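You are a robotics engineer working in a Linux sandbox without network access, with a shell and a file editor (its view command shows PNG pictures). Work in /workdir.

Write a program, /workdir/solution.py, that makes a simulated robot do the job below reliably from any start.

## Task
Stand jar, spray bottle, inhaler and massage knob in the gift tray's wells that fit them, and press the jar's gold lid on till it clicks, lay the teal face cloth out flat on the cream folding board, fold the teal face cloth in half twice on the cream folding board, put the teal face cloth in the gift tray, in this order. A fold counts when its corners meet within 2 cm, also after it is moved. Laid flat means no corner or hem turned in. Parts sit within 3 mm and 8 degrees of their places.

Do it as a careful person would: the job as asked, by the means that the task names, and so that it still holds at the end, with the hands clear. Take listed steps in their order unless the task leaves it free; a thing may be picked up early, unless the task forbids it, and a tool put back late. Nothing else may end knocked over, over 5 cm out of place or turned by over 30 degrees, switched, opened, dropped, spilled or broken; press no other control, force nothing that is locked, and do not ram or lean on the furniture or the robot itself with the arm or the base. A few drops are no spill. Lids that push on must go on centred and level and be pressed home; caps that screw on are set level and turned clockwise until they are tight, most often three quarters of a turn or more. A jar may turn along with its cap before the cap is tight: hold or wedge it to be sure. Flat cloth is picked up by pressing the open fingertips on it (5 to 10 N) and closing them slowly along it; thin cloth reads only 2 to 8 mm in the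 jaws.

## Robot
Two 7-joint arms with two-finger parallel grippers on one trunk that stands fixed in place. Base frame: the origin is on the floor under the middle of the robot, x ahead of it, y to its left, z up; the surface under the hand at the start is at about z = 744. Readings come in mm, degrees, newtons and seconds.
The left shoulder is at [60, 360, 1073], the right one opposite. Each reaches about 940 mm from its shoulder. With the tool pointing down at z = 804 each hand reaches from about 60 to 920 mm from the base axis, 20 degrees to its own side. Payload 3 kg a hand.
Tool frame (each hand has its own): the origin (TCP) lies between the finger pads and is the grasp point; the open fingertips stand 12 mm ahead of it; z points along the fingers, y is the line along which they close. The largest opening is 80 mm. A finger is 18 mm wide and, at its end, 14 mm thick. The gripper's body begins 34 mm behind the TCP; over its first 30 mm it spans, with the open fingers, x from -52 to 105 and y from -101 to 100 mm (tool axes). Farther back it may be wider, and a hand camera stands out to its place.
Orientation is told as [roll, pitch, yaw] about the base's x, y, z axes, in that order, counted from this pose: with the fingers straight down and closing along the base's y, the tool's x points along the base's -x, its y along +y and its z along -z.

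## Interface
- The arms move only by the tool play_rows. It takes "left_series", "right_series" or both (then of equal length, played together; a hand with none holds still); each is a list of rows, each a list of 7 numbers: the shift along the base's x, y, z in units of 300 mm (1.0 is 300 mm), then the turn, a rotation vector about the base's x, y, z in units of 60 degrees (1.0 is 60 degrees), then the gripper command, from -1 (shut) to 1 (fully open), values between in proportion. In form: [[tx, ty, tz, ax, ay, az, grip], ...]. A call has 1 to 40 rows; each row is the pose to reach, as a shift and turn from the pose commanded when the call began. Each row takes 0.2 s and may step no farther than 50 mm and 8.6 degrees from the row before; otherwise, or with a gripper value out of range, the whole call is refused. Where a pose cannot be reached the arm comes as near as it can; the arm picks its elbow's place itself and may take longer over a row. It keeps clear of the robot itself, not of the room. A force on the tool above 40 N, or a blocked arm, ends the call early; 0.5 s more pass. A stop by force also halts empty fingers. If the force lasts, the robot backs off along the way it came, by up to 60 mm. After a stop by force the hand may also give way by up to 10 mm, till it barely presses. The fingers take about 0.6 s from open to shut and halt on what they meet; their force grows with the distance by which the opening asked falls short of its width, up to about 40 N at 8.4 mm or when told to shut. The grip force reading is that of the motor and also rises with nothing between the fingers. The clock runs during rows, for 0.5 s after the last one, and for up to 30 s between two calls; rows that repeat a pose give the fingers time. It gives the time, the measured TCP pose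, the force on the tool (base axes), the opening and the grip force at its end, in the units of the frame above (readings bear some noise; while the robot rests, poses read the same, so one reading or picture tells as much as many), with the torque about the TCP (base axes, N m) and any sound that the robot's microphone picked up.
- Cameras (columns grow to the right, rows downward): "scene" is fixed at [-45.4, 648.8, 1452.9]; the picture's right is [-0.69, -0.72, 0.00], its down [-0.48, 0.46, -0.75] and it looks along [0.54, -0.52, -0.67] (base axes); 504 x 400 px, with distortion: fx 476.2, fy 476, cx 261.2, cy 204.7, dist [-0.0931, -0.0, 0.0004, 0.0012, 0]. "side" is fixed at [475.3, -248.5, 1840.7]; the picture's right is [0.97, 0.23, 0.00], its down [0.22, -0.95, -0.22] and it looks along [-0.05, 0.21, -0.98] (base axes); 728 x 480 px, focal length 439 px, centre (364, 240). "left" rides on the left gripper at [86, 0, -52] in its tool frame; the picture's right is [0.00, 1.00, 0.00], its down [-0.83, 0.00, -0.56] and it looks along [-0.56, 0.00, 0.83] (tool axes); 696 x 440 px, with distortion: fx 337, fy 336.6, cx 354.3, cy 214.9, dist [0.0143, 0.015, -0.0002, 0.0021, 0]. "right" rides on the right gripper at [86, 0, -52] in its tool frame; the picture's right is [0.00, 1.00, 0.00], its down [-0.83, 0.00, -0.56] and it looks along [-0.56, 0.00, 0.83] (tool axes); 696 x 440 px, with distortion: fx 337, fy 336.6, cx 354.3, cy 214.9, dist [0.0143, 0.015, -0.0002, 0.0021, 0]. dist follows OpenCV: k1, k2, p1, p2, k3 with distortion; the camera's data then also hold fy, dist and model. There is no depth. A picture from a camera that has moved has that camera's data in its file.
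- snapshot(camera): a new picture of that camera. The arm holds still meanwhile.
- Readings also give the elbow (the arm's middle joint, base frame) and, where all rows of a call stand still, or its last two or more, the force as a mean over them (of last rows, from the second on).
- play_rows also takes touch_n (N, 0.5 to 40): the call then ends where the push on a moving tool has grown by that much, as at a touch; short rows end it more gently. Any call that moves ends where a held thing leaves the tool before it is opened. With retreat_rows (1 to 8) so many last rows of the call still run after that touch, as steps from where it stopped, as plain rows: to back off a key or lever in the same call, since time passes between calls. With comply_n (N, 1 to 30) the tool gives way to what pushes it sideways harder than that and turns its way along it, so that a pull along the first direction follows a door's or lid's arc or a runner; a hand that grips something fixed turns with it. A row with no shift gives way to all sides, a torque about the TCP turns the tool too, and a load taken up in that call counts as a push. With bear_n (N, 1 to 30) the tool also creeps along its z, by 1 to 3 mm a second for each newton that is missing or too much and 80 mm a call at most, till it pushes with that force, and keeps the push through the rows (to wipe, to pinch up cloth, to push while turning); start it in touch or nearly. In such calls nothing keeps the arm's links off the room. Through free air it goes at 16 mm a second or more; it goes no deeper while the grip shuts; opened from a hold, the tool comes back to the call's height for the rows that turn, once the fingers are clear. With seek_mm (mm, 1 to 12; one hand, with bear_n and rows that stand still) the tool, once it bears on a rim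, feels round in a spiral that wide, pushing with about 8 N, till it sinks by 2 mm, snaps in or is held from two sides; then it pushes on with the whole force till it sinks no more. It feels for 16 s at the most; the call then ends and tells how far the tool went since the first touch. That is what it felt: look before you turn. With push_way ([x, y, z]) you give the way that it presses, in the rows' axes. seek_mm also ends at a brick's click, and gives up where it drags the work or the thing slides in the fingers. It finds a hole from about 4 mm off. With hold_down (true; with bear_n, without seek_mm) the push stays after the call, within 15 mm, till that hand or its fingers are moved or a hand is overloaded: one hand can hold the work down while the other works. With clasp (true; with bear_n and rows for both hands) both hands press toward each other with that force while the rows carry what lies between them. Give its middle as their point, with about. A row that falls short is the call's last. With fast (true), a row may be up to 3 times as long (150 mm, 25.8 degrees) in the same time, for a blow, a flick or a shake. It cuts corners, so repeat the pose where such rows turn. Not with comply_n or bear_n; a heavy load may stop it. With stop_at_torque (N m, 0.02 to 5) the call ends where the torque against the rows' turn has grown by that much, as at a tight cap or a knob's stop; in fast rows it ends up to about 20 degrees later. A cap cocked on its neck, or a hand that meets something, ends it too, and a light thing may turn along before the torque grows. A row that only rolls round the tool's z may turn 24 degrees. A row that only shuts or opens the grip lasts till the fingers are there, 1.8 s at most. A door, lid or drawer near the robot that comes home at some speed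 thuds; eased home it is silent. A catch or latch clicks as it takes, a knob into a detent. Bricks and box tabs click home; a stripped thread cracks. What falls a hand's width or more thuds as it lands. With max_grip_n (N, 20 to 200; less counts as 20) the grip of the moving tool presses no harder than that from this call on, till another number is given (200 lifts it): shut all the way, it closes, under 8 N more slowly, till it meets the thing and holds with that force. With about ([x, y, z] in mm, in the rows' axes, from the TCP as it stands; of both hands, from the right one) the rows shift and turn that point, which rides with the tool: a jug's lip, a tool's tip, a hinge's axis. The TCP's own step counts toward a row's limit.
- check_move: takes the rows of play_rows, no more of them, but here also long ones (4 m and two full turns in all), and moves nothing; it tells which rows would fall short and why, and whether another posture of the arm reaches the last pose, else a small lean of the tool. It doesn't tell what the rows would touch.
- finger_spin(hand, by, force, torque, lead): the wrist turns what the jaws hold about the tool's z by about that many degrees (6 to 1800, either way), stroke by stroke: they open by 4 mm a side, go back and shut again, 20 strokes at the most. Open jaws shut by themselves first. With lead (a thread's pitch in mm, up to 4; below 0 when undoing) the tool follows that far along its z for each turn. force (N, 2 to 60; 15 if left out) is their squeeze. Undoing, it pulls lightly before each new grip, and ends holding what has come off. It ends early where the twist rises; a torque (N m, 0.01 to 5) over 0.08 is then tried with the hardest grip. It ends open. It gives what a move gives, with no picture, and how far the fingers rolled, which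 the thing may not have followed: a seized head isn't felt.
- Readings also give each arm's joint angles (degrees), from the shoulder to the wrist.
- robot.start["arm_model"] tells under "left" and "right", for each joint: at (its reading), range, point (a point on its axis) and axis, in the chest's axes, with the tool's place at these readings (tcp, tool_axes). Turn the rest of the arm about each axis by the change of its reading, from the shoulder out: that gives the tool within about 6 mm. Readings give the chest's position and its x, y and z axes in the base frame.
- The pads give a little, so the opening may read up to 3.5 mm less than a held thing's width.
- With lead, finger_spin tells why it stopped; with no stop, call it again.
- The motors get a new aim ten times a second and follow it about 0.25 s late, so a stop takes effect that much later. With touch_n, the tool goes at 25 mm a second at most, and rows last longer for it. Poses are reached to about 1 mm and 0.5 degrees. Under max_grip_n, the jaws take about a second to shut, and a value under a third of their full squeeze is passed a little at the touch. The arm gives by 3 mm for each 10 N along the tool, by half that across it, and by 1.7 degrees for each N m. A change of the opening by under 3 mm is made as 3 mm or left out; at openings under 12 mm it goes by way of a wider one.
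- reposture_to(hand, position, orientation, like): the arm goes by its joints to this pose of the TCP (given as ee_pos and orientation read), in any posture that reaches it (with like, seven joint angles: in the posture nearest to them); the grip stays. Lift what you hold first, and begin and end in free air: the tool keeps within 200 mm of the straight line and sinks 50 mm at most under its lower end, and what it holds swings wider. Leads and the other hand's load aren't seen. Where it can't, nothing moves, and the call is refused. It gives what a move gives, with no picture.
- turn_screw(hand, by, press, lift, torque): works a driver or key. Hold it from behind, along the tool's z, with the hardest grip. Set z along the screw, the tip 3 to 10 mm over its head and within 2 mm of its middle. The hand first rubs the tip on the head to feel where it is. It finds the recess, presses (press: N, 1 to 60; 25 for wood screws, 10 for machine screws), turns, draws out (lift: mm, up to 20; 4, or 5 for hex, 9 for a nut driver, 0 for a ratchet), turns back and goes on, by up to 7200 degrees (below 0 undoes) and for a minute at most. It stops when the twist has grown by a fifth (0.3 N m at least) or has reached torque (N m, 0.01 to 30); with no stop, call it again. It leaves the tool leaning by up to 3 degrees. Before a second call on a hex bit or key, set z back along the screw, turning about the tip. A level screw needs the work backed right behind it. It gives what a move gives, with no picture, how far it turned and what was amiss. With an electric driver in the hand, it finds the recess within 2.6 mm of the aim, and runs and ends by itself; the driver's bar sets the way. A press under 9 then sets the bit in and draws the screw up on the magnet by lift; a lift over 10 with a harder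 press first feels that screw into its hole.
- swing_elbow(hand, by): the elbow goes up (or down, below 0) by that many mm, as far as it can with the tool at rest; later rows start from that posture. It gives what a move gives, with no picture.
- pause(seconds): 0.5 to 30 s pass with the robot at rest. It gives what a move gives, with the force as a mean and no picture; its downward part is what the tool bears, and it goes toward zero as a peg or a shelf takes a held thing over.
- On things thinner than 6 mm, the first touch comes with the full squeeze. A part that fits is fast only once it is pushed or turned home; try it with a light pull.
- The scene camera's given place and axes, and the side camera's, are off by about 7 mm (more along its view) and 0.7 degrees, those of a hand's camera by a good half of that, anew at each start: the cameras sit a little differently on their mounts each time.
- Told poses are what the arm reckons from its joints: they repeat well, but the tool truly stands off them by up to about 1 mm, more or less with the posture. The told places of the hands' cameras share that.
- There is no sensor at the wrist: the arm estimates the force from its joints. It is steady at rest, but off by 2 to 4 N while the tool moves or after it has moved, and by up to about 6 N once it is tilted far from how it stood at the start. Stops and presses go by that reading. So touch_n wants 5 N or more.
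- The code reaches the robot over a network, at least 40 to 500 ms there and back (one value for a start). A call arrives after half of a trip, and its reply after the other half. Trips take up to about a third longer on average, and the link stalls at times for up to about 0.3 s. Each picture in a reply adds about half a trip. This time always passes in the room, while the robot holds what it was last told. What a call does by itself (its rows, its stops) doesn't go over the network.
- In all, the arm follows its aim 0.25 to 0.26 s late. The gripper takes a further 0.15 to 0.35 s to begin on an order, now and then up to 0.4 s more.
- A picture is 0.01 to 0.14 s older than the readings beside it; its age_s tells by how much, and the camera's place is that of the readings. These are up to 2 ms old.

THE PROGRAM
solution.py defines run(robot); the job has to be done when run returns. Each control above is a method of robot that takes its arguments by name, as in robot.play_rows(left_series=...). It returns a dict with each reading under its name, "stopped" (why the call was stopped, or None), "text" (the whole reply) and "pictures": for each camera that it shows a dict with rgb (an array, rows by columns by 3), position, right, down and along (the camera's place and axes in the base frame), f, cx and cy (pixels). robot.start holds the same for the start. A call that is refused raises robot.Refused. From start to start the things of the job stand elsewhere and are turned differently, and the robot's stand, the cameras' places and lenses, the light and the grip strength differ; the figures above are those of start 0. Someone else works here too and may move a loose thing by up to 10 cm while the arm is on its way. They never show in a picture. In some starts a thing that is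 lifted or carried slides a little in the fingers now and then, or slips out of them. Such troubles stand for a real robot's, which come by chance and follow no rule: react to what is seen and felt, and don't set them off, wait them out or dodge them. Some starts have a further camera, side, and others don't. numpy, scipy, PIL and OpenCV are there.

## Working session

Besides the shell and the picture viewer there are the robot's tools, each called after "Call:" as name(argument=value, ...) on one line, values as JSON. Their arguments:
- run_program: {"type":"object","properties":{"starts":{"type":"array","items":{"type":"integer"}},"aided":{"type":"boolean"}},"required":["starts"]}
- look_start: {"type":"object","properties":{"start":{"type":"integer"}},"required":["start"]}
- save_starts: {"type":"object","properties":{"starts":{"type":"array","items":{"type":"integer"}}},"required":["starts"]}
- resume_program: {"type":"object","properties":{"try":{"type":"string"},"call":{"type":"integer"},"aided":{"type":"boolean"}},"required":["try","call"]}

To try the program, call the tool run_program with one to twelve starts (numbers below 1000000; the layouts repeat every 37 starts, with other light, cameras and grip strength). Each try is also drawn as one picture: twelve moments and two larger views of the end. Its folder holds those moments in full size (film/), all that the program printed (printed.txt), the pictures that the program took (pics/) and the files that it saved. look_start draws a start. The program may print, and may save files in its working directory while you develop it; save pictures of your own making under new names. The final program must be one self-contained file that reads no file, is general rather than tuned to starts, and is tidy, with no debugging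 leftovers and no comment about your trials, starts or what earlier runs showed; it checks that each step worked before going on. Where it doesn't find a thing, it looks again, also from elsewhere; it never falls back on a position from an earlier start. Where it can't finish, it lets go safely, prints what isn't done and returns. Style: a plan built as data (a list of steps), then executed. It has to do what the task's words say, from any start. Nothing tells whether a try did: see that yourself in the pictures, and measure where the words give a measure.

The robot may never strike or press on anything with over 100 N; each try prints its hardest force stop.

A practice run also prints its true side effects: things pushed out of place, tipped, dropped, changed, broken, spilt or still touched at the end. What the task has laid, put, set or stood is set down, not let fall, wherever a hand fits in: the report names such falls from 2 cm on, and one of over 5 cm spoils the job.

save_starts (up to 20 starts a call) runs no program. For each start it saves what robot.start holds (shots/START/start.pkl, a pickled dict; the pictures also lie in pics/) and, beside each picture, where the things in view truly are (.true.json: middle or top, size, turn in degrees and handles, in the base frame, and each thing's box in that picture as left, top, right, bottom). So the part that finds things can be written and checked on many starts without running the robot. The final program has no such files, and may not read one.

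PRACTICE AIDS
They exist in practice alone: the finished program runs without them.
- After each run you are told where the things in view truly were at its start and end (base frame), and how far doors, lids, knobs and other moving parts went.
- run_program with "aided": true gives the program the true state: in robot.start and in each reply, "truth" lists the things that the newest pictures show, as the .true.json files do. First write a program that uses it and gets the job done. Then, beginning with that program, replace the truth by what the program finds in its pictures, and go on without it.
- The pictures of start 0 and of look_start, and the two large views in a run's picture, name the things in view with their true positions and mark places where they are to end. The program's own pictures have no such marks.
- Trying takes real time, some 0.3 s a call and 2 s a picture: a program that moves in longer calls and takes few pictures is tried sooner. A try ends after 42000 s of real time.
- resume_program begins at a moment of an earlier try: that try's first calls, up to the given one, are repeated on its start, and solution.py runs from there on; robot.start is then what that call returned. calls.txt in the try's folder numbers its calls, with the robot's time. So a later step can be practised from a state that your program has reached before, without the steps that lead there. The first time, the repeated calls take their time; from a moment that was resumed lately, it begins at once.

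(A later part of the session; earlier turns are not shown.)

```bash
cd /workdir; cat dev/resume.py; tail -25 runs/040_start18/solution.py; grep -n "^#9[5-9] \|^#10[0-2] " runs/030_start18/log.txt | cut -c1-160
```

```text
# resume: the state comes from the earlier try whose log shows this clock and pose
import glob as _glob, os as _os, re as _re
_run_all = run
def run(robot):
    if robot.start['clock'] < 1: return _run_all(robot)
    s = robot.start; found = None
    for d in sorted(_glob.glob('/workdir/runs/*'), reverse=True):
        for f in _glob.glob(d + '/v*.pkl'):
            if _os.path.realpath(d) == _os.getcwd(): continue
            r = _pickle.load(open(f, 'rb'))
            if r['tray'] and dist(r['pose'][0], s[r['hand'] + '_ee_pos']) < 1.0 and abs(r.get('clock', s['clock']) - s['clock']) < 1 \
                    and ('clock' in r or any(abs(float(c) - s['clock']) < 1 for c in _re.findall(r'\[([\d.]+) \+', open(d + '/log.txt').read()))):
                found = r; break
        if found: break
    log('resumed from', f, s['clock'], s['left_ee_pos'], s['left_width'])
    global PLAN
    def restore(self):
        for h, c in found['cams'].items():
            self.arms.cameras[h] = Camera.__new__(Camera); self.arms.cameras[h].__dict__.update(c)
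        self.room = Room(found['board']); self.room.tray = Tray(*found['tray'])
        self.placed = set(THINGS); self.room.stances = {t: upright(self.place_of(t)) for t in THINGS}
        self.arms.opening = {h: s[h + '_width'] for h in HANDS}
        self.side = -1; self.__dict__.update(found.get('extra', {}))
        cloth = self.note_cloth(self.arms.look(found['hand']))
        self.cloth = cloth
        return True
    ratio = None
    steps = PLAN
    def choose(self):
        ratio = self.cloth.area / CLOTH_SIDE ** 2; b = self.cloth.box((1, 0)); fill = self.cloth.area / dist(b[0], b[1]) / dist(b[1], b[2])
        skip = 0 if fill < 0.85 or ratio > 0.7 else 2 if ratio > 0.4 else 3
        PLAN[2:] = steps[8 + skip:]
        return True
    PLAN = [Step('restore', restore, ()), Step('choose', choose, ()), steps[8]]
    _last['limit'] = s['clock'] + _last.get('more', 400)
    _run_all(robot)
    def rel(c, S):
        if c is None: return '-'
        d = (c[o, :2] - c[o[0], :2]) @ S
        return f"sp{max(dist(a[:2], b[:2]) for a, b in itertools.combinations(c, 2)):.0f} u{np.round(d[1:] @ aside).astype(int).tolist()} v{np.round(d[1:] @ ahead).astype(int).tolist()}".replace(' ', '').replace('u', ' u').replace('v', ' v')
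    text = f"{hand[0]} w{w} {rel(before, np.eye(2))} | closed {rel(c1, np.eye(2))} | held {rel(c2, S)} | end {rel(after, S)} z{(after[o, 2] - 744).astype(int).tolist()} landed {S.T @ (box.mean(0) - home) @ out:.0f},{S.T @ (box.mean(0) - home) @ along:.0f} yaw {wrap(heading(box[1] - box[0]) - heading(S @ ahead), 90):.0f} box {dist(box[0], box[1]):.0f}x{dist(box[1], box[2]):.0f}"
    log('RES', text); open('/workdir/scratch/carry.txt', 'a').write(f"{_os.path.basename(_os.getcwd())} {v} {text}\n")
    return has_sides(box, QUARTER)
def run(robot):
    s = robot.start; found = None
    for f in sorted(_glob.glob('/workdir/runs/030_*/v*.pkl')):
        r = _pickle.load(open(f, 'rb'))
        if r['tray'] and dist(r['pose'][0], s[r['hand'] + '_ee_pos']) < 1.0 and abs(r['clock'] - s['clock']) < 1: found = r; break
    queue = _json.load(open('/workdir/scratch/queue.json')); v = queue.pop(0); _json.dump(queue, open('/workdir/scratch/queue.json', 'w'))
    v = {k: tuple(map(tuple, x)) if isinstance(x, list) else x for k, x in v.items()}
    try:
        self = Folder(_Robot(robot))
        for h, c in found['cams'].items():
            self.arms.cameras[h] = Camera.__new__(Camera); self.arms.cameras[h].__dict__.update(c)
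        self.room = Room(found['board']); self.room.tray = Tray(*found['tray'])
        self.arms.opening = {h: s[h + '_width'] for h in HANDS}
        self.side = found['extra']['side']
        self.note_cloth(self.arms.look(found['hand'])); home = self.see_box(None).mean(0)
        for _ in range(v.get('n', 2)):
            if not _carry(self, v, home) or not v.get('n', 2): break
    except BaseException: log(_tb.format_exc()); print(_tb.format_exc()[-300:])
168:#95 [226.3 +4s] 7  L [654.7, 286.4, 1078.1] [0.0, -0.2, -2.1] w40.0 g0.1 F[2.2, 1.7, 0.3] J[28, 9, -22, 107, 4, 65, 2] 
169:#96 [227.9 +3s] 5  L [639.5, 253.9, 1113.5] [0.2, 22.1, 0.2] w80.0 g0.0 F[-0.1, 1.9, -0.8] J[25, 22, -20, 81, 9, 100, 5] 
170:#97 look left ([[699.0, 315.0, 752.0], [697.0, 318.0, 758.0], [700.0, 304.0, 772.0], [699.0, 310.0, 747.0]], 0.26, 774.0)
177:#98 [231.8 +8s] 8  L [693.6, 319.0, 912.7] [0.0, 2.1, 0.1] w80.0 g0.0 F[0.9, 0.9, 0.0] J[23, 28, -22, 105, 13, 51, -4] 
178:#99 look left ([[699.0, 315.0, 752.0], [697.0, 318.0, 758.0], [700.0, 304.0, 772.0], [699.0, 310.0, 747.0]], 0.26, 774.0)
187:#100 [233.4 +3s] 4  L [656.9, 296.1, 855.4] [-12.3, 0.0, -2.1] w56.0 g0.1 F[3.1, 1.6, 0.0] J[17, 28, -13, 115, 29, 41, -19] 
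188:#101 look left ([[699.0, 315.0, 752.0], [697.0, 318.0, 758.0], [700.0, 304.0, 772.0], [699.0, 310.0, 747.0]], 0.26, 774.0)
190:#102 [234.7 +3s] 3  L [656.0, 293.0, 786.9] [-11.8, 0.3, -1.6] w56.0 g0.1 F[0.5, 1.1, -0.2] J[17, 36, -12, 114, 34, 35, -23] 
```

```bash
cd /workdir; ls; ls runs | tail -20; wc -l src/* dev/*; cat tools/build.sh
```

```text
dev
pics
runs
scratch
shots
solution.py
src
start0
tools
033_start24
034_start24
035_start24
036_start24
037_start24
038_start24
039_start18
040_start18
041_start21
041_start28
041_start38
041_start40
041_start44
041_start48
041_start49
041_start52
041_start53
041_start59
041_start63
041_start64
    143 src/10_head.py
    303 src/20_view.py
    291 src/30_things.py
    156 src/35_cloth.py
    163 src/40_arms.py
    267 src/50_room.py
    213 src/60_job.py
    321 src/65_rigid.py
    342 src/70_fold.py
     39 src/90_run.py
      0 dev/__pycache__
    114 dev/base.py
     77 dev/carry.py
     43 dev/clothx.py
     63 dev/cycle.py
     74 dev/debug.py
     18 dev/pat.py
     21 dev/reachx.py
     37 dev/resume.py
     25 dev/sabotage.py
     22 dev/stuck.py
      6 dev/x.py
   2738 total
#!/bin/bash
# build.sh final | build.sh [extra files]
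cd /workdir
if [ "$1" = final ]; then cat src/*.py | grep -v '#DBG$' > solution.py; else cat src/*.py dev/debug.py "$@" > solution.py; fi
python3 -c "import ast;ast.parse(open('/workdir/solution.py').read())" && python3 -c "
import sys;sys.path.insert(0,'/workdir');import solution" && wc -l solution.py
python3 -m pyflakes solution.py 2>/dev/null | headwc: dev/__pycache__: Is a directory
```

```bash
cd /workdir; cat src/70_fold.py
```

```text
# ---------------------------------------------------------------- spreading, folding and stowing the cloth

ROUNDS = 20
MEETING = 16.0      # the farthest that the tips of a good fold are seen to lie apart
HALF, QUARTER = (156, 302), (158, 158)      # the sides of the folded cloth

FIRST_SKEW = 10.0   # the first fold is made askew, since the second one leaves its outer layer short

# A pinch: the jaws' opening; how far inside the edge its middle lies; the roll that brings the outer finger down
# beside the layers; how far it draws the cloth toward the edge; how far beyond the TCP the edge falls when let go;
# and the least width that the jaws read with all layers in them.
Bite = namedtuple("Bite", "opening depth roll drag lead least follow", defaults=(0,))
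RIDGE = Bite(CLOTH_BITE, 0, 0, 0, 0, 2)
ONE_LAYER = Bite(CLOTH_BITE, 16, 4, 12, 32, 2)
CORNER_TIP = Bite(32.0, 12, 5, 10, 23, 2)
TWO_LAYERS = Bite(CLOTH_BITE, 16, 8, 15, 31, 6.4)
FOUR_LAYERS = Bite(56.0, 24, 12, 0, 43, 10.2)

Handling = namedtuple("Handling", "cost pinches bite paths")     # each path begins with the pose of its pinch


def has_sides(box, sides):
    return bool((np.abs(np.linalg.norm(box[1:3] - box[:2], axis=1) - sides) < 20).all())


def best(plans, good_enough=45):
    """The first of these plans that is good enough, else the best."""
    found = []
    for plan in plans:
        found.append(plan)
        if plan.cost < good_enough:
            break
    return min(found, key=first)


class Folder(Packer):
    """Handles the cloth: each move is planned from a fresh picture, and judged by the next."""

    def __init__(self, robot):
        super().__init__(robot)
        self.cloth = None
        self.misses = []
        self.side = None        # where the second fold leaves the corners: 1 at the left, -1 at the right

    def see_cloth(self, near=None):
        """Look straight down on the whole cloth."""
        room = self.room
        if near is None:
            near = np.mean([block[:2] for block in room.cloth], 0) if room.cloth else room.board
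        for _ in range(3):
            cloth = self.note_cloth(self.view_of(at_height(near, BOARD_Z), 450)) \
                or self.search(self.note_cloth, near - room.board, "face cloth")
            aside, near = dist(cloth.middle, near), cloth.middle
            if aside < (90 if cloth.whole else 10):
                break
        self.cloth = cloth
        return cloth

    def misgiving(self, pinch):
        return sum(60 for place in self.misses if dist(place, pinch.edge) < 20)

    def handling(self, pinches, ways, bite=ONE_LAYER):
        """The best way for hands to make these pinches and pass these (point, turn about the vertical)."""
        options = {hand: [] for hand in pinches}
        for hand, pinch in pinches.items():
            for yaw, (cost, pose) in {yaw: (cost, pose) for cost, yaw, pose in self.room.pinching(hand, pinch, bite)[::-1]}.items():
                if all(max(abs(yaw), abs(yaw + change)) <= MOST_YAW for _, change in ways[hand]):
                    costs, poses = zip(*(self.room.reaching(hand, point, yaw + change) for point, change in ways[hand]))
                    options[hand].append((cost + self.misgiving(pinch) + max(costs), [pose, *poses]))
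        found = [Handling(math.inf, pinches, bite, None)]
        for choice in itertools.product(*options.values()):
            paths = {hand: path for hand, (_, path) in zip(options, choice)}
            gap = min(hands_apart(dict(zip(paths, poses)), bite.opening) for poses in zip(*paths.values())) if len(paths) > 1 else 99
            if gap > 18:
                found.append(Handling(sum(map(first, choice)) + max(45 - gap, 0), pinches, bite, paths))
        return min(found, key=first)

    def pinch(self, plan):
        """Take hold of the cloth. Returns whether all hands of the plan have it."""
        arms, poses = self.arms, {}
        if len(plan.paths) == 1:
            self.park(OTHER[next(iter(plan.paths))])
        for hand in sorted(plan.paths, key=lambda hand: -dist(arms.pose(hand).p, PARK[hand].p)):
            edge, inward = plan.pinches[hand]
            if self.follow(hand, shifted(plan.paths[hand][0], 90 * UP), plan.bite.opening):
                self.misses += 4 * [edge]
                return False
            close = sight_cloth(arms.look(hand), edge - 70, edge + 70, 400)
            found = close and (edge if plan.bite is RIDGE and close.covers(edge[None]) else close.pinch_near(edge).edge)
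            log('pinch error', close and found - edge) #DBG
            if close is None or dist(found, edge) > 16:
                self.misses.append(edge)
                return False
            poses[hand] = shifted(plan.paths[hand][0], at_height(inward * ((found - edge) @ inward), 0))
        arms.move({hand: [shifted(pose, 22 * UP)] for hand, pose in poses.items()})
        for hand, pose in poses.items():
            arms.go(hand, shifted(pose, -6 * UP), touch_n=5)
        if plan.bite.follow:
            openings = [plan.bite.opening] * 3 + list(np.linspace(plan.bite.opening, 12, 11)[1:]) + [0, 0, 0]
            shifts = [0] * 4 + list(np.linspace(0, plan.bite.follow, 11)[1:]) + [plan.bite.follow] * 2
            stop = arms.play({hand: [(shifted(arms.pose(hand), at_height(shift * plan.pinches[hand].inward, 0)), opening)
                                     for shift, opening in zip(shifts, openings)] for hand in poses}, bear_n=6)
        for shares in ((1, 1, 1, 0.7, 0.4, 0, 0), (0, 0), (0, 0))[bool(plan.bite.follow):]:
            if plan.bite.follow and not stop:
                break
            if not arms.play({hand: [(arms.pose(hand), plan.bite.opening * share) for share in shares] for hand in poses}, bear_n=6):
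                break
        missed = [plan.pinches[hand].edge for hand in poses if arms.width(hand) < plan.bite.least]
        if missed:
            self.misses += missed
            arms.move({hand: [shifted(arms.pose(hand), 10 * UP)] for hand in poses})
            self.release(poses, plan.bite.opening)
        return not missed

    def release(self, hands, opening):
        arms = self.arms
        arms.play({hand: [(arms.pose(hand), opening)] for hand in hands})
        arms.move({hand: [shifted(arms.pose(hand), 90 * UP)] for hand in hands}, step=30.0)

    def handle(self, plan, halt=None, step=30.0):
        """Pinch, carry and let go as planned, resting at the pose `halt`. Returns whether all went through."""
        arms = self.arms
        if plan.cost == math.inf:
            raise Trouble("the hands find no way to take the face cloth")
        if not self.pinch(plan):
            return False
        stop = None
        if halt:
            stop = arms.move({hand: path[1:halt + 1] for hand, path in plan.paths.items()}, step=step)
            if not stop:
                arms.play({hand: [(path[halt], 0.0)] * 5 for hand, path in plan.paths.items()})
        if not stop:
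            stop = arms.move({hand: path[(halt or 0) + 1:] for hand, path in plan.paths.items()}, step=step)
        if stop and any(arms.width(hand) > 2 for hand in plan.paths):
            arms.move({hand: [shifted(arms.pose(hand), 30 * UP), shifted(path[-1], 70 * UP), shifted(path[-1], 15 * UP)]
                       for hand, path in plan.paths.items()}, step=step)
        self.release(plan.paths, plan.bite.opening)
        self.misses.clear()
        return not stop

    # Spreading. Hung from any point, the cloth trails a corner; hung from a corner, the opposite one; hung from a
    # corner and from a point beside the opposite one, two neighbouring corners; and hung from these it is flat.

    def flat_middle(self):
        return self.room.board + (-22, np.clip((170 - self.room.board[1]) / 4, -22, 22))

    def lay_flat(self):
        moves = ((self.sheet_plans, self.flat_middle()), (self.triangle_plans, self.room.board + (-60, 30)),
                 (self.trail_plans, self.room.board + (-60, 50)))
        near, history = None, []
        for _ in range(ROUNDS):
            cloth = self.see_cloth(near)
            tips = cloth.square()
            if tips is not None and (np.abs(tips - self.room.board) < BOARD_HALF).all():
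                cost, self.side = min(self.foldings(tips))
                if cost < math.inf:
                    return True
            for plans, place in moves:
                plan = None if history[-3:] == [plans] * 3 else min(plans(cloth), key=first, default=None)
                if plan and plan.cost < 650:
                    history.append(plans)
                    near = place if self.handle(plan, halt=3) else None
                    break
            else:
                history.clear()
        raise Trouble("the face cloth did not come to lie flat")

    def drape(self, pinches, span, depth, end):
        """Lift the cloth with both hands `span` apart, and draw it from the table's near edge up to `end`."""
        line = pinches["left"].edge - pinches["right"].edge
        change, start = wrap(90 - heading(line)), self.room.low[0] - 10
        middle = (pinches["left"].edge + pinches["right"].edge) / 2
        ways = {}
        for hand, (edge, inward) in pinches.items():
            y = end[1] + SIDE[hand] * span / 2
            halfway = (middle + (start, end[1])) / 2 + SIDE[hand] * np.linalg.norm(line) / 2 * direction(90 - change / 2)
            ways[hand] = [(at_height(edge + 15 * inward, BOARD_Z + 80), 0), (at_height(halfway, BOARD_Z + 0.8 * depth), change / 2)]
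            ways[hand] += [(np.array([x, y, BOARD_Z + height]), change) for x, height in (
                (start, depth + 30), (start + 100, depth - 35), (max(end[0] - 90, start + 150), 85), (end[0], 26))]
        return self.handling(pinches, ways)

    def sheet_plans(self, cloth):
        """Take a corner, and the one at the other end of its hem."""
        for corner, hem in itertools.product(cloth.corners, (0, 1)):
            along, inward = corner.hems[hem], corner.hems[1 - hem]
            ends = [(50 * (other_hem != hem) + 50 * (other.hems[1 - other_hem] @ inward < 0.3), other.tip, other.pinch(other_hem))
                    for other in cloth.corners for other_hem in (0, 1) if -other.hems[other_hem] @ unit(other.tip - corner.tip) > 0.8]
            ends += [(120, bulge.edge, bulge) for bulge in cloth.bulges()[:3] if unit(bulge.edge - corner.tip) @ along > 0.96]
            for doubt, tip, pinch in ends:
                length, line = dist(tip, corner.tip), unit(tip - corner.tip)
                doubt += CLOTH_SIDE - length + 2 * max(55 - cloth.hem_run(corner, 1 - hem), 0)
                if line @ along > 0.8 and 0.72 < length / CLOTH_SIDE < 1.04 and abs(line[1]) > 0.35 and doubt < 220:
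                    pinches = dict(zip(HANDS, sorted((corner.pinch(hem), pinch), key=lambda p: -p.edge[1])))
                    plan = self.drape(pinches, CLOTH_SIDE - 2 * CORNER_INSET - 10, CLOTH_SIDE - 20,
                                      self.flat_middle() + (CLOTH_SIDE / 2 - ONE_LAYER.lead, 0))
                    yield plan._replace(cost=plan.cost + doubt)

    def triangle_plans(self, cloth):
        """Take one end of a long-drawn cloth, and its edge beside the other end."""
        left, right = sorted(cloth.ends(), key=lambda pinch: -pinch.edge[1])
        if dist(left.edge, right.edge) < 1.12 * CLOTH_SIDE or unit(left.edge - right.edge)[1] < 0.35:
            return
        for hand, end, other in (("right", right, left), ("left", left, right)):
            places = [(200, end.edge + 80 * spin(angle) @ unit(other.edge - end.edge)) for angle in (-40, 40)]
            for corner, hem in itertools.product(cloth.corners, (0, 1)):
                run = min(cloth.hem_run(corner, hem) - 15, 100)
                if dist(corner.tip, end.edge) < 45 and run >= 45:
                    places.append((2 * (100 - run), corner.tip + run * corner.hems[hem]))
            for doubt, place in places:
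                beside = cloth.pinch_near(place)
                span = max(dist(other.edge, beside.edge) - 25, CLOTH_SIDE)
                end = self.room.board + (60, span / 2 - 90) - np.clip((self.room.board[1] - 75) / 150, 0, 1) * np.array([45, 55])
                plan = self.drape({hand: beside, OTHER[hand]: other}, span, 250, end)
                yield plan._replace(cost=plan.cost + doubt + 50 * (hand == "left"))

    def trail_plans(self, cloth):
        """Take a corner, a bulge or any of the cloth, and draw it out from the board's near right to its far left."""
        start, way = self.room.board + (-175, -140), direction(62)
        holds = [(0, Pinch(corner.tip + 4 * corner.hems.sum(0), unit(corner.hems.sum(0))), ONE_LAYER) for corner in cloth.corners]
        holds += [(100 + 15 * rank, pinch, ONE_LAYER) for rank, pinch in enumerate(cloth.bulges()[:5])]
        holds += [(300, Pinch(cloth.middle + 30 * way, -way), RIDGE) for way in ring(8)]
        for (penalty, pinch, bite), hand, share in itertools.product(holds, HANDS, (1.0, 0.7)):
            if share < 1 and plan.cost < math.inf:
                continue
            for extra, change in ((0, wrap(heading(-way) - heading(pinch.inward))), (30, wrap(heading(way) - heading(pinch.inward), 180))):
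                ways = [(at_height(pinch.edge + 20 * pinch.inward, BOARD_Z + 90), 0),
                        (at_height(0.7 * pinch.edge + 0.3 * start, BOARD_Z + 390), change / 2)]
                ways += [(at_height(start + share * along * way, BOARD_Z + height), change)
                         for along, height in ((0, 430), (20, 370), (130, 345), (270, 255), (370, 130), (415, 34))]
                plan = self.handling({hand: pinch}, {hand: ways}, bite)
                yield plan._replace(cost=plan.cost + penalty + extra + 400 * (1 - share))
            if plan.cost < 40 and hand == HANDS[0] and share == 1:
                return

    # Folding and stowing.

    def turn_over(self, pinches, targets, bite, height):
        """Bring pinched edges over onto their targets, letting go at that height."""
        ways = {}
        for hand, (edge, inward) in pinches.items():
            start, end = edge + 16 * inward, targets[hand] - (bite.drag + bite.lead) * unit(targets[hand] - edge)
            ways[hand] = [(at_height(start + share * (end - start), BOARD_Z + up), 0)
                          for share, up in ((0.1, 65), (0.35, 105), (0.65, 105), (0.92, height + 30), (1, height))]
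        return self.handling(pinches, ways, bite)

    def first_fold(self, tips, side):
        """Both hands bring the near corners onto the far ones. The second fold is to go to that side."""
        pinches, targets = {}, {}
        for hand, (near, far, other) in zip(HANDS, (tips[[3, 2, 0]], tips[[0, 1, 3]])):
            inset = CORNER_INSET * unit(other - near)
            pinches[hand] = Pinch(near + inset, unit(far - near))
            targets[hand] = far + inset + side * FIRST_SKEW * unit(tips[2] - tips[1])
        return self.turn_over(pinches, targets, CORNER_TIP, 28)

    def second_folds(self, box, side):
        """One hand brings a short edge onto the one at that side, holding it near its two corners."""
        ahead = unit(box[1] - box[0])
        for inset, hand in itertools.product((45, 60, 30, 80, 100), HANDS):
            edge, target = (box[1:3] - inset * ahead)[::side]
            plan = self.turn_over({hand: Pinch(edge, unit(target - edge))}, {hand: target + 4 * ahead}, TWO_LAYERS, 36)
            yield plan._replace(cost=plan.cost + 2 * abs(inset - 45))

    def towing(self, hand, pinch, ways):
        """The best way to pass these (point, turn about the vertical, roll) at the slant of the pinch, lest the layers shear."""
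        found, blocks = [Handling(math.inf, {hand: pinch}, FOUR_LAYERS, None)], self.room.hard_blocks()
        for cost, yaw, pose in self.room.pinching(hand, pinch, FOUR_LAYERS):
            if all(abs(yaw + change) <= MOST_YAW for _, change, _ in ways):
                poses = [Pose(point, turn(UP, change) @ turn(at_height(across(pinch.inward), 0), roll) @ pose.R) for point, change, roll in ways]
                cost += self.misgiving(pinch) + max(self.room.crowding(hand, pose, CLOTH_BITE, blocks) for pose in poses)
                found.append(found[0]._replace(cost=cost, paths={hand: [pose, *poses]}))
        return min(found, key=first)

    def stowings(self, box, side):
        """One hand takes the folded cloth by its last fold and tows it in over the tray's rim, which draws each layer taut."""
        tray, spine = self.room.tray, (box[:2] if side > 0 else box[2:]).mean(0)
        middle, inward = tray.point(COMPARTMENT), unit(box.mean(0) - spine)
        end = dist(spine, box.mean(0)) - FOUR_LAYERS.lead
        entry, *others = sorted((direction(tray.yaw + angle) for angle in (0, 180, 90)), key=lambda way: way[1])
        courses = [(0, entry, 260), (25, entry, 190), *((150, way, 130) for way in (entry, *others))]
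        for (penalty, way, run_up), ease, off_middle in itertools.product(courses, (0, 10), (0, 18, -18)):
            change, shift = wrap(heading(way) - heading(-inward)), off_middle * unit(box[1] - box[0])
            ways = [(at_height(spine + shift + along * inward, BOARD_Z + height), 0, 0) for along, height in ((45, 100), (70, 215))]
            ways += [(at_height(middle + spin(change) @ shift + along * way, TRAY_FLOOR_Z + height), change, roll) for along, height, roll in (
                (-run_up, 215, 0), (-run_up, 178, 0), (-0.62 * run_up, 122, 0), (-0.33 * run_up, 85, 4),
                (end - 24, 62 + ease / 2, 12), (end - ease / 2, 36 + ease, 12 + ease / 2))]
            for hand in self.nearest_hands((spine + middle) / 2):
                plan = self.towing(hand, Pinch(spine + shift, inward), ways)
                yield plan._replace(cost=plan.cost + penalty + 2 * ease + abs(off_middle))

    def foldings(self, tips):
        """For each side to which the second fold may go, what the folding and stowing of a flat cloth would cost."""
        half = np.array([tips[:2].mean(0), tips[1], tips[2], tips[2:].mean(0)]) - 10 * unit(tips[1] - tips[0])
        for side in (-1, 1):
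            quarter = (half + half[[3, 2, 2, 3] if side > 0 else [0, 1, 1, 0]]) / 2 - 10 * side * unit(tips[2] - tips[1])
            costs = [self.first_fold(tips, side).cost, best(self.second_folds(half, side)).cost, best(self.stowings(quarter, side)).cost]
            yield sum(costs), side

    def corners_meet(self, box, corner, allowance=0.0):
        """Look straight down on a corner of the folded cloth: do the tips of its layers lie together?"""
        tip = at_height(box[corner], BOARD_Z + 14)
        spread = corner_spread(self.view_of(tip, 210, self.nearest_hands(tip)), box, corner, tip[2])
        log('close look', round(spread, 1)) #DBG
        return spread < min(MEETING + allowance + self.setbacks / 2, 20)

    def see_box(self, near, ahead=(1, 0)):
        box = self.see_cloth(near).box(ahead)
        log('box', *box, dist(box[0], box[1]), dist(box[1], box[2]), self.cloth.area) #DBG
        return box

    def fold_once(self):
        tips = self.cloth.square()
        self.handle(self.first_fold(tips, self.side), step=24.0)
        box = self.see_box(tips[1:3].mean(0) - (70, 0))
        return has_sides(box, HALF) and self.corners_meet(box, 1, 3) and self.corners_meet(box, 2, 3)

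    def fold_again(self):
        box = self.cloth.box((1, 0))
        for _ in range(3):
            done = self.handle(best(self.second_folds(box, self.side)), step=24.0)
            box = self.see_box(box.mean(0) + (0, done * self.side * CLOTH_SIDE / 4))
            if done or not has_sides(box, HALF):
                break
        return has_sides(box, QUARTER) and self.corners_meet(box, 1 + (self.side > 0))

    def stow(self):
        box = self.cloth.box((1, 0))
        self.see_tray()
        for _ in range(3):
            plan = best(self.stowings(box, self.side))
            if self.handle(plan, halt=4, step=24.0):
                break
            box = self.see_box(box.mean(0))
            if not has_sides(box, QUARTER):
                return False
        self.see_tray()
        tray, (path,) = self.room.tray, plan.paths.values()
        box = self.see_box(tray.point(COMPARTMENT), spin(angles_of(path[-1].R)[0] - angles_of(path[0].R)[0]) @ (box[1] - box[0]))
        inside = (np.abs(tray.local(self.cloth.outline) - COMPARTMENT) < COMPARTMENT_HALF + 8).all()
        log('inside', inside, np.abs(tray.local(self.cloth.outline) - COMPARTMENT).max(0)) #DBG
        return inside and has_sides(box, QUARTER) and self.corners_meet(box, 1 + (self.side > 0), 2)
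```

```bash
cd /workdir; cat dev/cycle.py; cat dev/debug.py; cat dev/resume.py; cat src/90_run.py
```

```text
# stow experiments: tow the folded cloth and lay it down again on the board; stroke the top layer
_last.update(limit=760)
_SETS = [Bite(56.0, 24, 12, 0, 43, 10.2, 21.5), Bite(44.0, 18, 14, 0, 33, 10.2, 15.5), Bite(56.0, 24, 12, 0, 43, 10.2, 21.5), Bite(56.0, 24, 12, 0, 43, 10.2, 0)]
_k = [None]
def _corners():
    c = [t for t in _last['truth'] if t['name'] == 'teal face cloth']
    return np.array(c[0]['own_corners']) if c else np.zeros((4, 3))
def _spread(c): return max(dist(a[:2], b[:2]) for a, b in itertools.combinations(c, 2))
def _frame(box, side): return np.array([side * across(unit(box[1] - box[0])), unit(box[1] - box[0])])
def _cycles(self):
    global FOUR_LAYERS
    if _k[0] is None: _k[0] = int(abs(self.arms.robot.start['left_ee_pos'][0] * 10))
    home = None; arms = self.arms; side = self.side; order = np.argsort(_corners()[:, 2]); keep = FOUR_LAYERS
    box = self.cloth.box((1, 0))
    def rel(c, box): return ((c[order, :2] - c[order[0], :2]) @ _frame(box, side).T)[1:].T.round().astype(int).tolist()
    for n in range(6):
        c0 = _corners()
        if not has_sides(box, QUARTER) or _spread(c0) > 36 or c0[:, 2].min() > 756: break
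        k = _k[0] % len(_SETS); _k[0] += 1; FOUR_LAYERS = bite = _SETS[k]
        if home is None: home = box.mean(0)
        spine = (box[:2] if side > 0 else box[2:]).mean(0); inward = unit(box.mean(0) - spine)
        end = dist(spine, box.mean(0)) - bite.lead; way = np.array([0.0, -side]); change = wrap(heading(way) - heading(-inward)); plans = []
        for run_up, hand in itertools.product((190, 130), HANDS):
            ways = [(at_height(spine + along * inward, BOARD_Z + height), 0, 0) for along, height in ((45 + bite.follow, 100), (70 + bite.follow, 215))]
            ways += [(at_height(home + along * way, BOARD_Z + height), change, roll) for along, height, roll in (
                (-run_up, 215, 0), (-run_up, 178, 0), (-0.62 * run_up, 122, 0), (-0.33 * run_up, 85, 4), (end - 24, 62, 12), (end, 36, 12))]
            plan = self.towing(hand, Pinch(spine, inward), ways); plans.append(plan._replace(cost=plan.cost + 190 - run_up))
        plan = min(plans, key=first)
        if plan.cost == math.inf: break
        (hand, path), = plan.paths.items(); before = rel(c0, box)
        if self.pinch(plan):
            arms.robot.snapshot(camera=hand); c1 = _corners(); w = arms.width(hand); shot = _calls[0]
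            moved = ((c1 - c0)[order, :2] @ _frame(box, side).T).T.round().astype(int).tolist()
            arms.go(hand, *path[1:5], step=24.0); arms.play({hand: [(path[4], 0.0)] * 5}); arms.go(hand, *path[5:], step=24.0)
            self.release([hand], bite.opening)
        else: moved = w = shot = None
        self.misses.clear()
        box = self.see_box(home); c2 = _corners()
        log('TOW', k, n, hand[0], angles_of(path[0].R).round(), 'w', w, 'shot', shot, 'pinch', moved, 'before', before, 'after', rel(c2, box), 'T', round(_spread(c0)), round(_spread(c2)),
            'landed', ((box.mean(0) - home) @ _frame(box, side).T).round())
        if not has_sides(box, QUARTER): break
        for force in (3, 7)[::1 if _k[0] % 3 else -1]:
            d = (c2[order[0]] - c2[order[3]])[:2]
            if np.linalg.norm(d) < 11: break
            point = at_height(c2[order[3], :2] - 38 * _frame(box, side).sum(0), BOARD_Z + 40)
            cost, pose, hand = min(((*self.room.reaching(h, point, 0), h) for h in HANDS), key=first)
            self.travel(hand, shifted(pose, 30 * UP), 0.0); arms.go(hand, pose); arms.go(hand, shifted(pose, -30 * UP), touch_n=5)
            here = arms.pose(hand)
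            arms.play({hand: [(shifted(here, at_height(d * s, 0)), 0.0) for s in (0, 0, 0, *np.linspace(0, 1, 8), 1)]}, bear_n=force)
            F = arms.reading[hand + '_ft_force']
            arms.go(hand, shifted(arms.pose(hand), 50 * UP), step=20.0)
            b0 = box; box = self.see_box(home); c3 = _corners()
            log('STROKE', force, 'z', here.p[2].round(), F, 'd', (d @ _frame(b0, side).T).round(), 'moved', ((c3 - c2)[order, :2] @ _frame(b0, side).T).T.round().astype(int).tolist(), 'after', rel(c3, box), 'T', round(_spread(c2)), round(_spread(c3)), '#', _calls[0])
            c2 = c3
    FOUR_LAYERS = keep
    return False
def _fold1(self):
    Folder.fold_once(self); return has_sides(self.cloth.box((1, 0)), HALF)
def _fold2(self):
    Folder.fold_again(self); return has_sides(self.cloth.box((1, 0)), QUARTER)
PLAN = PLAN[:1] + PLAN[8:9] + [Step('fold1', _fold1, back=1), Step('fold2', _fold2, back=2), Step('cycles', _cycles, back=3)]
MOST_SETBACKS = 50


# ================= development only
import time as _time, pickle as _pickle, traceback as _tb
np.set_printoptions(precision=1, suppress=True, linewidth=200)
def log(*a):
    with open('log.txt', 'a') as f: print(*a, file=f)
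_calls = [0]
class _Robot:
    def __init__(s, r): s.r = r; s.start = r.start; s.Refused = r.Refused
    def __getattr__(s, name):
        def call(**kw):
            t0 = _time.time(); _calls[0] += 1
            try: r = getattr(s.r, name)(**kw)
            except s.Refused as e: log('REFUSED', name, e); _calls[0] -= 1; raise
            if r.get('clock', 0) > _last.get('limit', 1400): raise KeyboardInterrupt('time limit')
            if name == 'snapshot':
                tr = r.get('truth') or []
                c = [t for t in tr if t['name'] == 'teal face cloth']
                _last['truth'] = tr
                log(f'#{_calls[0]} look', kw['camera'], *[(t['own_corners'], t['lies_open'], t['top_z']) for t in c if _last.get('cloth')])
            elif 'clock' in r and 'left_ee_pos' in r:
                hs = [h for h in HANDS if h + '_series' in kw or kw.get('hand') == h] or HANDS
                o = {k: v for k, v in kw.items() if not k.endswith('series')}
                log(f"#{_calls[0]} [{r['clock']:.1f} +{_time.time()-t0:.0f}s]", len(kw.get(hs[0] + '_series', [])), o or '', *[f"{h[0].upper()} {r[h+'_ee_pos']} {r[h+'_orientation']} w{r[h+'_width']} g{r[h+'_gripper_force']} F{r[h+'_ft_force']} J{np.round(r[h+'_joint angles']).astype(int).tolist()}" for h in hs], r['stopped'] or '', *[(k, v) for k, v in r.items() if 'sound' in k or 'heard' in k or 'out of reach' in k])
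            else: log(f'#{_calls[0]}', name, r['text'][:300])
            return r
        return call
_last = {'cloth': True}
def _wrap(cls, name):
    f = getattr(cls, name)
    def show(a):
        if isinstance(a, Thing): return a.name
        if isinstance(a, Pose): return f'P{a.p}'
        if isinstance(a, Grasp): return f'G({a.cost:.0f},{a.hand},{angles_of(a.pose.R)[:2].round()},w{a.width:.0f}/{a.opening:.0f})'
        if isinstance(a, Handling): return f'H({a.cost:.0f},' + ' '.join(f'{h[0]}{p.edge}{heading(p.inward):.0f}' for h, p in a.pinches.items()) + f' n{len(next(iter(a.paths.values()))) if a.paths else 0})'
        if isinstance(a, Cloth): return f'Cloth(area {a.area/CLOTH_SIDE**2:.2f} whole {a.whole} ' + ' '.join(f'{c.tip}{heading(c.hems[0]):.0f}/{heading(c.hems[1]):.0f}' for c in a.corners) + ')'
        if isinstance(a, (tuple, list)) and not hasattr(a, '_fields'): return '(' + ', '.join(show(x) for x in a) + ')'
        if isinstance(a, dict): return str(list(a))
        if isinstance(a, (View, Plan)) or callable(a): return type(a).__name__
        if isinstance(a, float): return f'{a:.2f}'
        return str(a)[:160]
    def g(self, *a, **k):
        log('>', name, *map(show, a))
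        try: r = f(self, *a, **k)
        except Trouble: raise
        except Exception: log('EXC', _tb.format_exc()[-600:]); raise
        log('<', name, show(r)); return r
    setattr(cls, name, g)
_look = Arms.look
def _look2(self, hand):
    v = _look(self, hand); w = _last.get('worker')
    _pickle.dump(dict(clock=self.reading['clock'], extra={k: getattr(w, k) for k in ('side',) if hasattr(w, k)}, hand=hand, pose=tuple(v.hand), opening=v.opening, cams={h: c.__dict__ for h, c in self.cameras.items()}, truth=_last.get('truth'),
                      board=w and w.room and w.room.board, tray=w and w.room and w.room.tray and tuple(w.room.tray)), open(f'v{_calls[0]:03d}.pkl', 'wb'))
    v.number = _calls[0]
    return v
Arms.look = _look2
_init = Worker.__init__
def _init2(self, robot): _init(self, robot); _last['worker'] = self
Worker.__init__ = _init2
for _c in [c for c in list(globals().values()) if isinstance(c, type) and issubclass(c, Worker)]:
    for _n in list(_c.__dict__):
        if callable(_c.__dict__[_n]) and _n not in ('__init__', 'park', 'follow', 'travel', 'nearest_hands', 'place_of', 'holding_pose', 'still_holds', 'view_of', 'note_things', 'note_thing', 'note_cloth', 'let_go', 'load_stance', 'handling', 'drape', 'flat_middle', 'turn_over', 'stowing', 'untwist_', 'sheet_plans', 'triangle_plans', 'trail_plans', 'second_folds', 'first_fold', 'foldings', 'stowings', 'towing', 'misgiving', 'hiding', 'at_place', 'see_box', 'fit_tray', 'look_at_load', 'sits_home', 'lower', 'over_place') and not _n.startswith('_'): _wrap(_c, _n)
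_release = Folder.release
def _release2(self, hands, opening):
    if _last.get('shots', False):
        for h in hands: self.arms.look(h)
    _release(self, hands, opening)
Folder.release = _release2
PLAN = [s._replace(action=getattr(Folder, s.action.__name__)) for s in PLAN]
_run = run
def run(robot):
    try: _run(_Robot(robot))
    except BaseException: log(_tb.format_exc()); print(_tb.format_exc()[-300:])

# resume: the state comes from the earlier try whose log shows this clock and pose
import glob as _glob, os as _os, re as _re
_run_all = run
def run(robot):
    if robot.start['clock'] < 1: return _run_all(robot)
    s = robot.start; found = None
    for d in sorted(_glob.glob('/workdir/runs/*'), reverse=True):
        for f in _glob.glob(d + '/v*.pkl'):
            if _os.path.realpath(d) == _os.getcwd(): continue
            r = _pickle.load(open(f, 'rb'))
            if r['tray'] and dist(r['pose'][0], s[r['hand'] + '_ee_pos']) < 1.0 and abs(r.get('clock', s['clock']) - s['clock']) < 1 \
                    and ('clock' in r or any(abs(float(c) - s['clock']) < 1 for c in _re.findall(r'\[([\d.]+) \+', open(d + '/log.txt').read()))):
                found = r; break
        if found: break
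    log('resumed from', f, s['clock'], s['left_ee_pos'], s['left_width'])
    global PLAN
    def restore(self):
        for h, c in found['cams'].items():
            self.arms.cameras[h] = Camera.__new__(Camera); self.arms.cameras[h].__dict__.update(c)
        self.room = Room(found['board']); self.room.tray = Tray(*found['tray'])
        self.placed = set(THINGS); self.room.stances = {t: upright(self.place_of(t)) for t in THINGS}
        self.arms.opening = {h: s[h + '_width'] for h in HANDS}
        self.side = -1; self.__dict__.update(found.get('extra', {}))
        cloth = self.note_cloth(self.arms.look(found['hand']))
        self.cloth = cloth
        return True
    ratio = None
    steps = PLAN
    def choose(self):
        ratio = self.cloth.area / CLOTH_SIDE ** 2; b = self.cloth.box((1, 0)); fill = self.cloth.area / dist(b[0], b[1]) / dist(b[1], b[2])
        skip = 0 if fill < 0.85 or ratio > 0.7 else 2 if ratio > 0.4 else 3
        PLAN[2:] = steps[8 + skip:]
        return True
    PLAN = [Step('restore', restore, ()), Step('choose', choose, ()), steps[8]]
    _last['limit'] = s['clock'] + _last.get('more', 400)
    _run_all(robot)


# ---------------------------------------------------------------- the plan

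# An action returns whether it worked. If it did not, the work goes on from `back` steps earlier.
Step = namedtuple("Step", "words action arguments back", defaults=((), 0))

PLAN = [Step("find the board, the tray and the things", Folder.survey),
        *(Step(f"stand the {thing.name} in its well", Folder.pack, (thing,)) for thing in (JAR, BOTTLE, INHALER, KNOB)),
        Step("set the gold lid on the jar", Folder.pack, (LID,)),
        Step("press the lid till it clicks", Folder.press_lid, back=1),
        Step("check the things in the tray", Folder.check_things, back=5),
        Step("lay the face cloth out flat on the board", Folder.lay_flat),
        Step("fold the face cloth in half", Folder.fold_once, back=1),
        Step("fold it in half again", Folder.fold_again, back=2),
        Step("put it in the gift tray", Folder.stow, back=3),
        Step("check the things in the tray once more", Folder.check_things, back=10)]
MOST_SETBACKS = 10
PATIENCE = 2400.0       # seconds after which a step that fails is not tried again


def run(robot):
    worker, number = Folder(robot), 0
    while number < len(PLAN):
        step = PLAN[number]
        try:
            worked = step.action(worker, *step.arguments)
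        except Exception as trouble:
            print(f"Could not {step.words}: {trouble}")
            worked = False
            worker.empty_hands()
        number += 1 if worked else -step.back
        worker.setbacks += not worked
        if not worked and (worker.setbacks > MOST_SETBACKS or worker.arms.reading["clock"] > PATIENCE):
            print("Not done:", "; ".join(step.words for step in PLAN[number:]))
            break
    if worker.room:
        for hand in HANDS:
            worker.park(hand)
```

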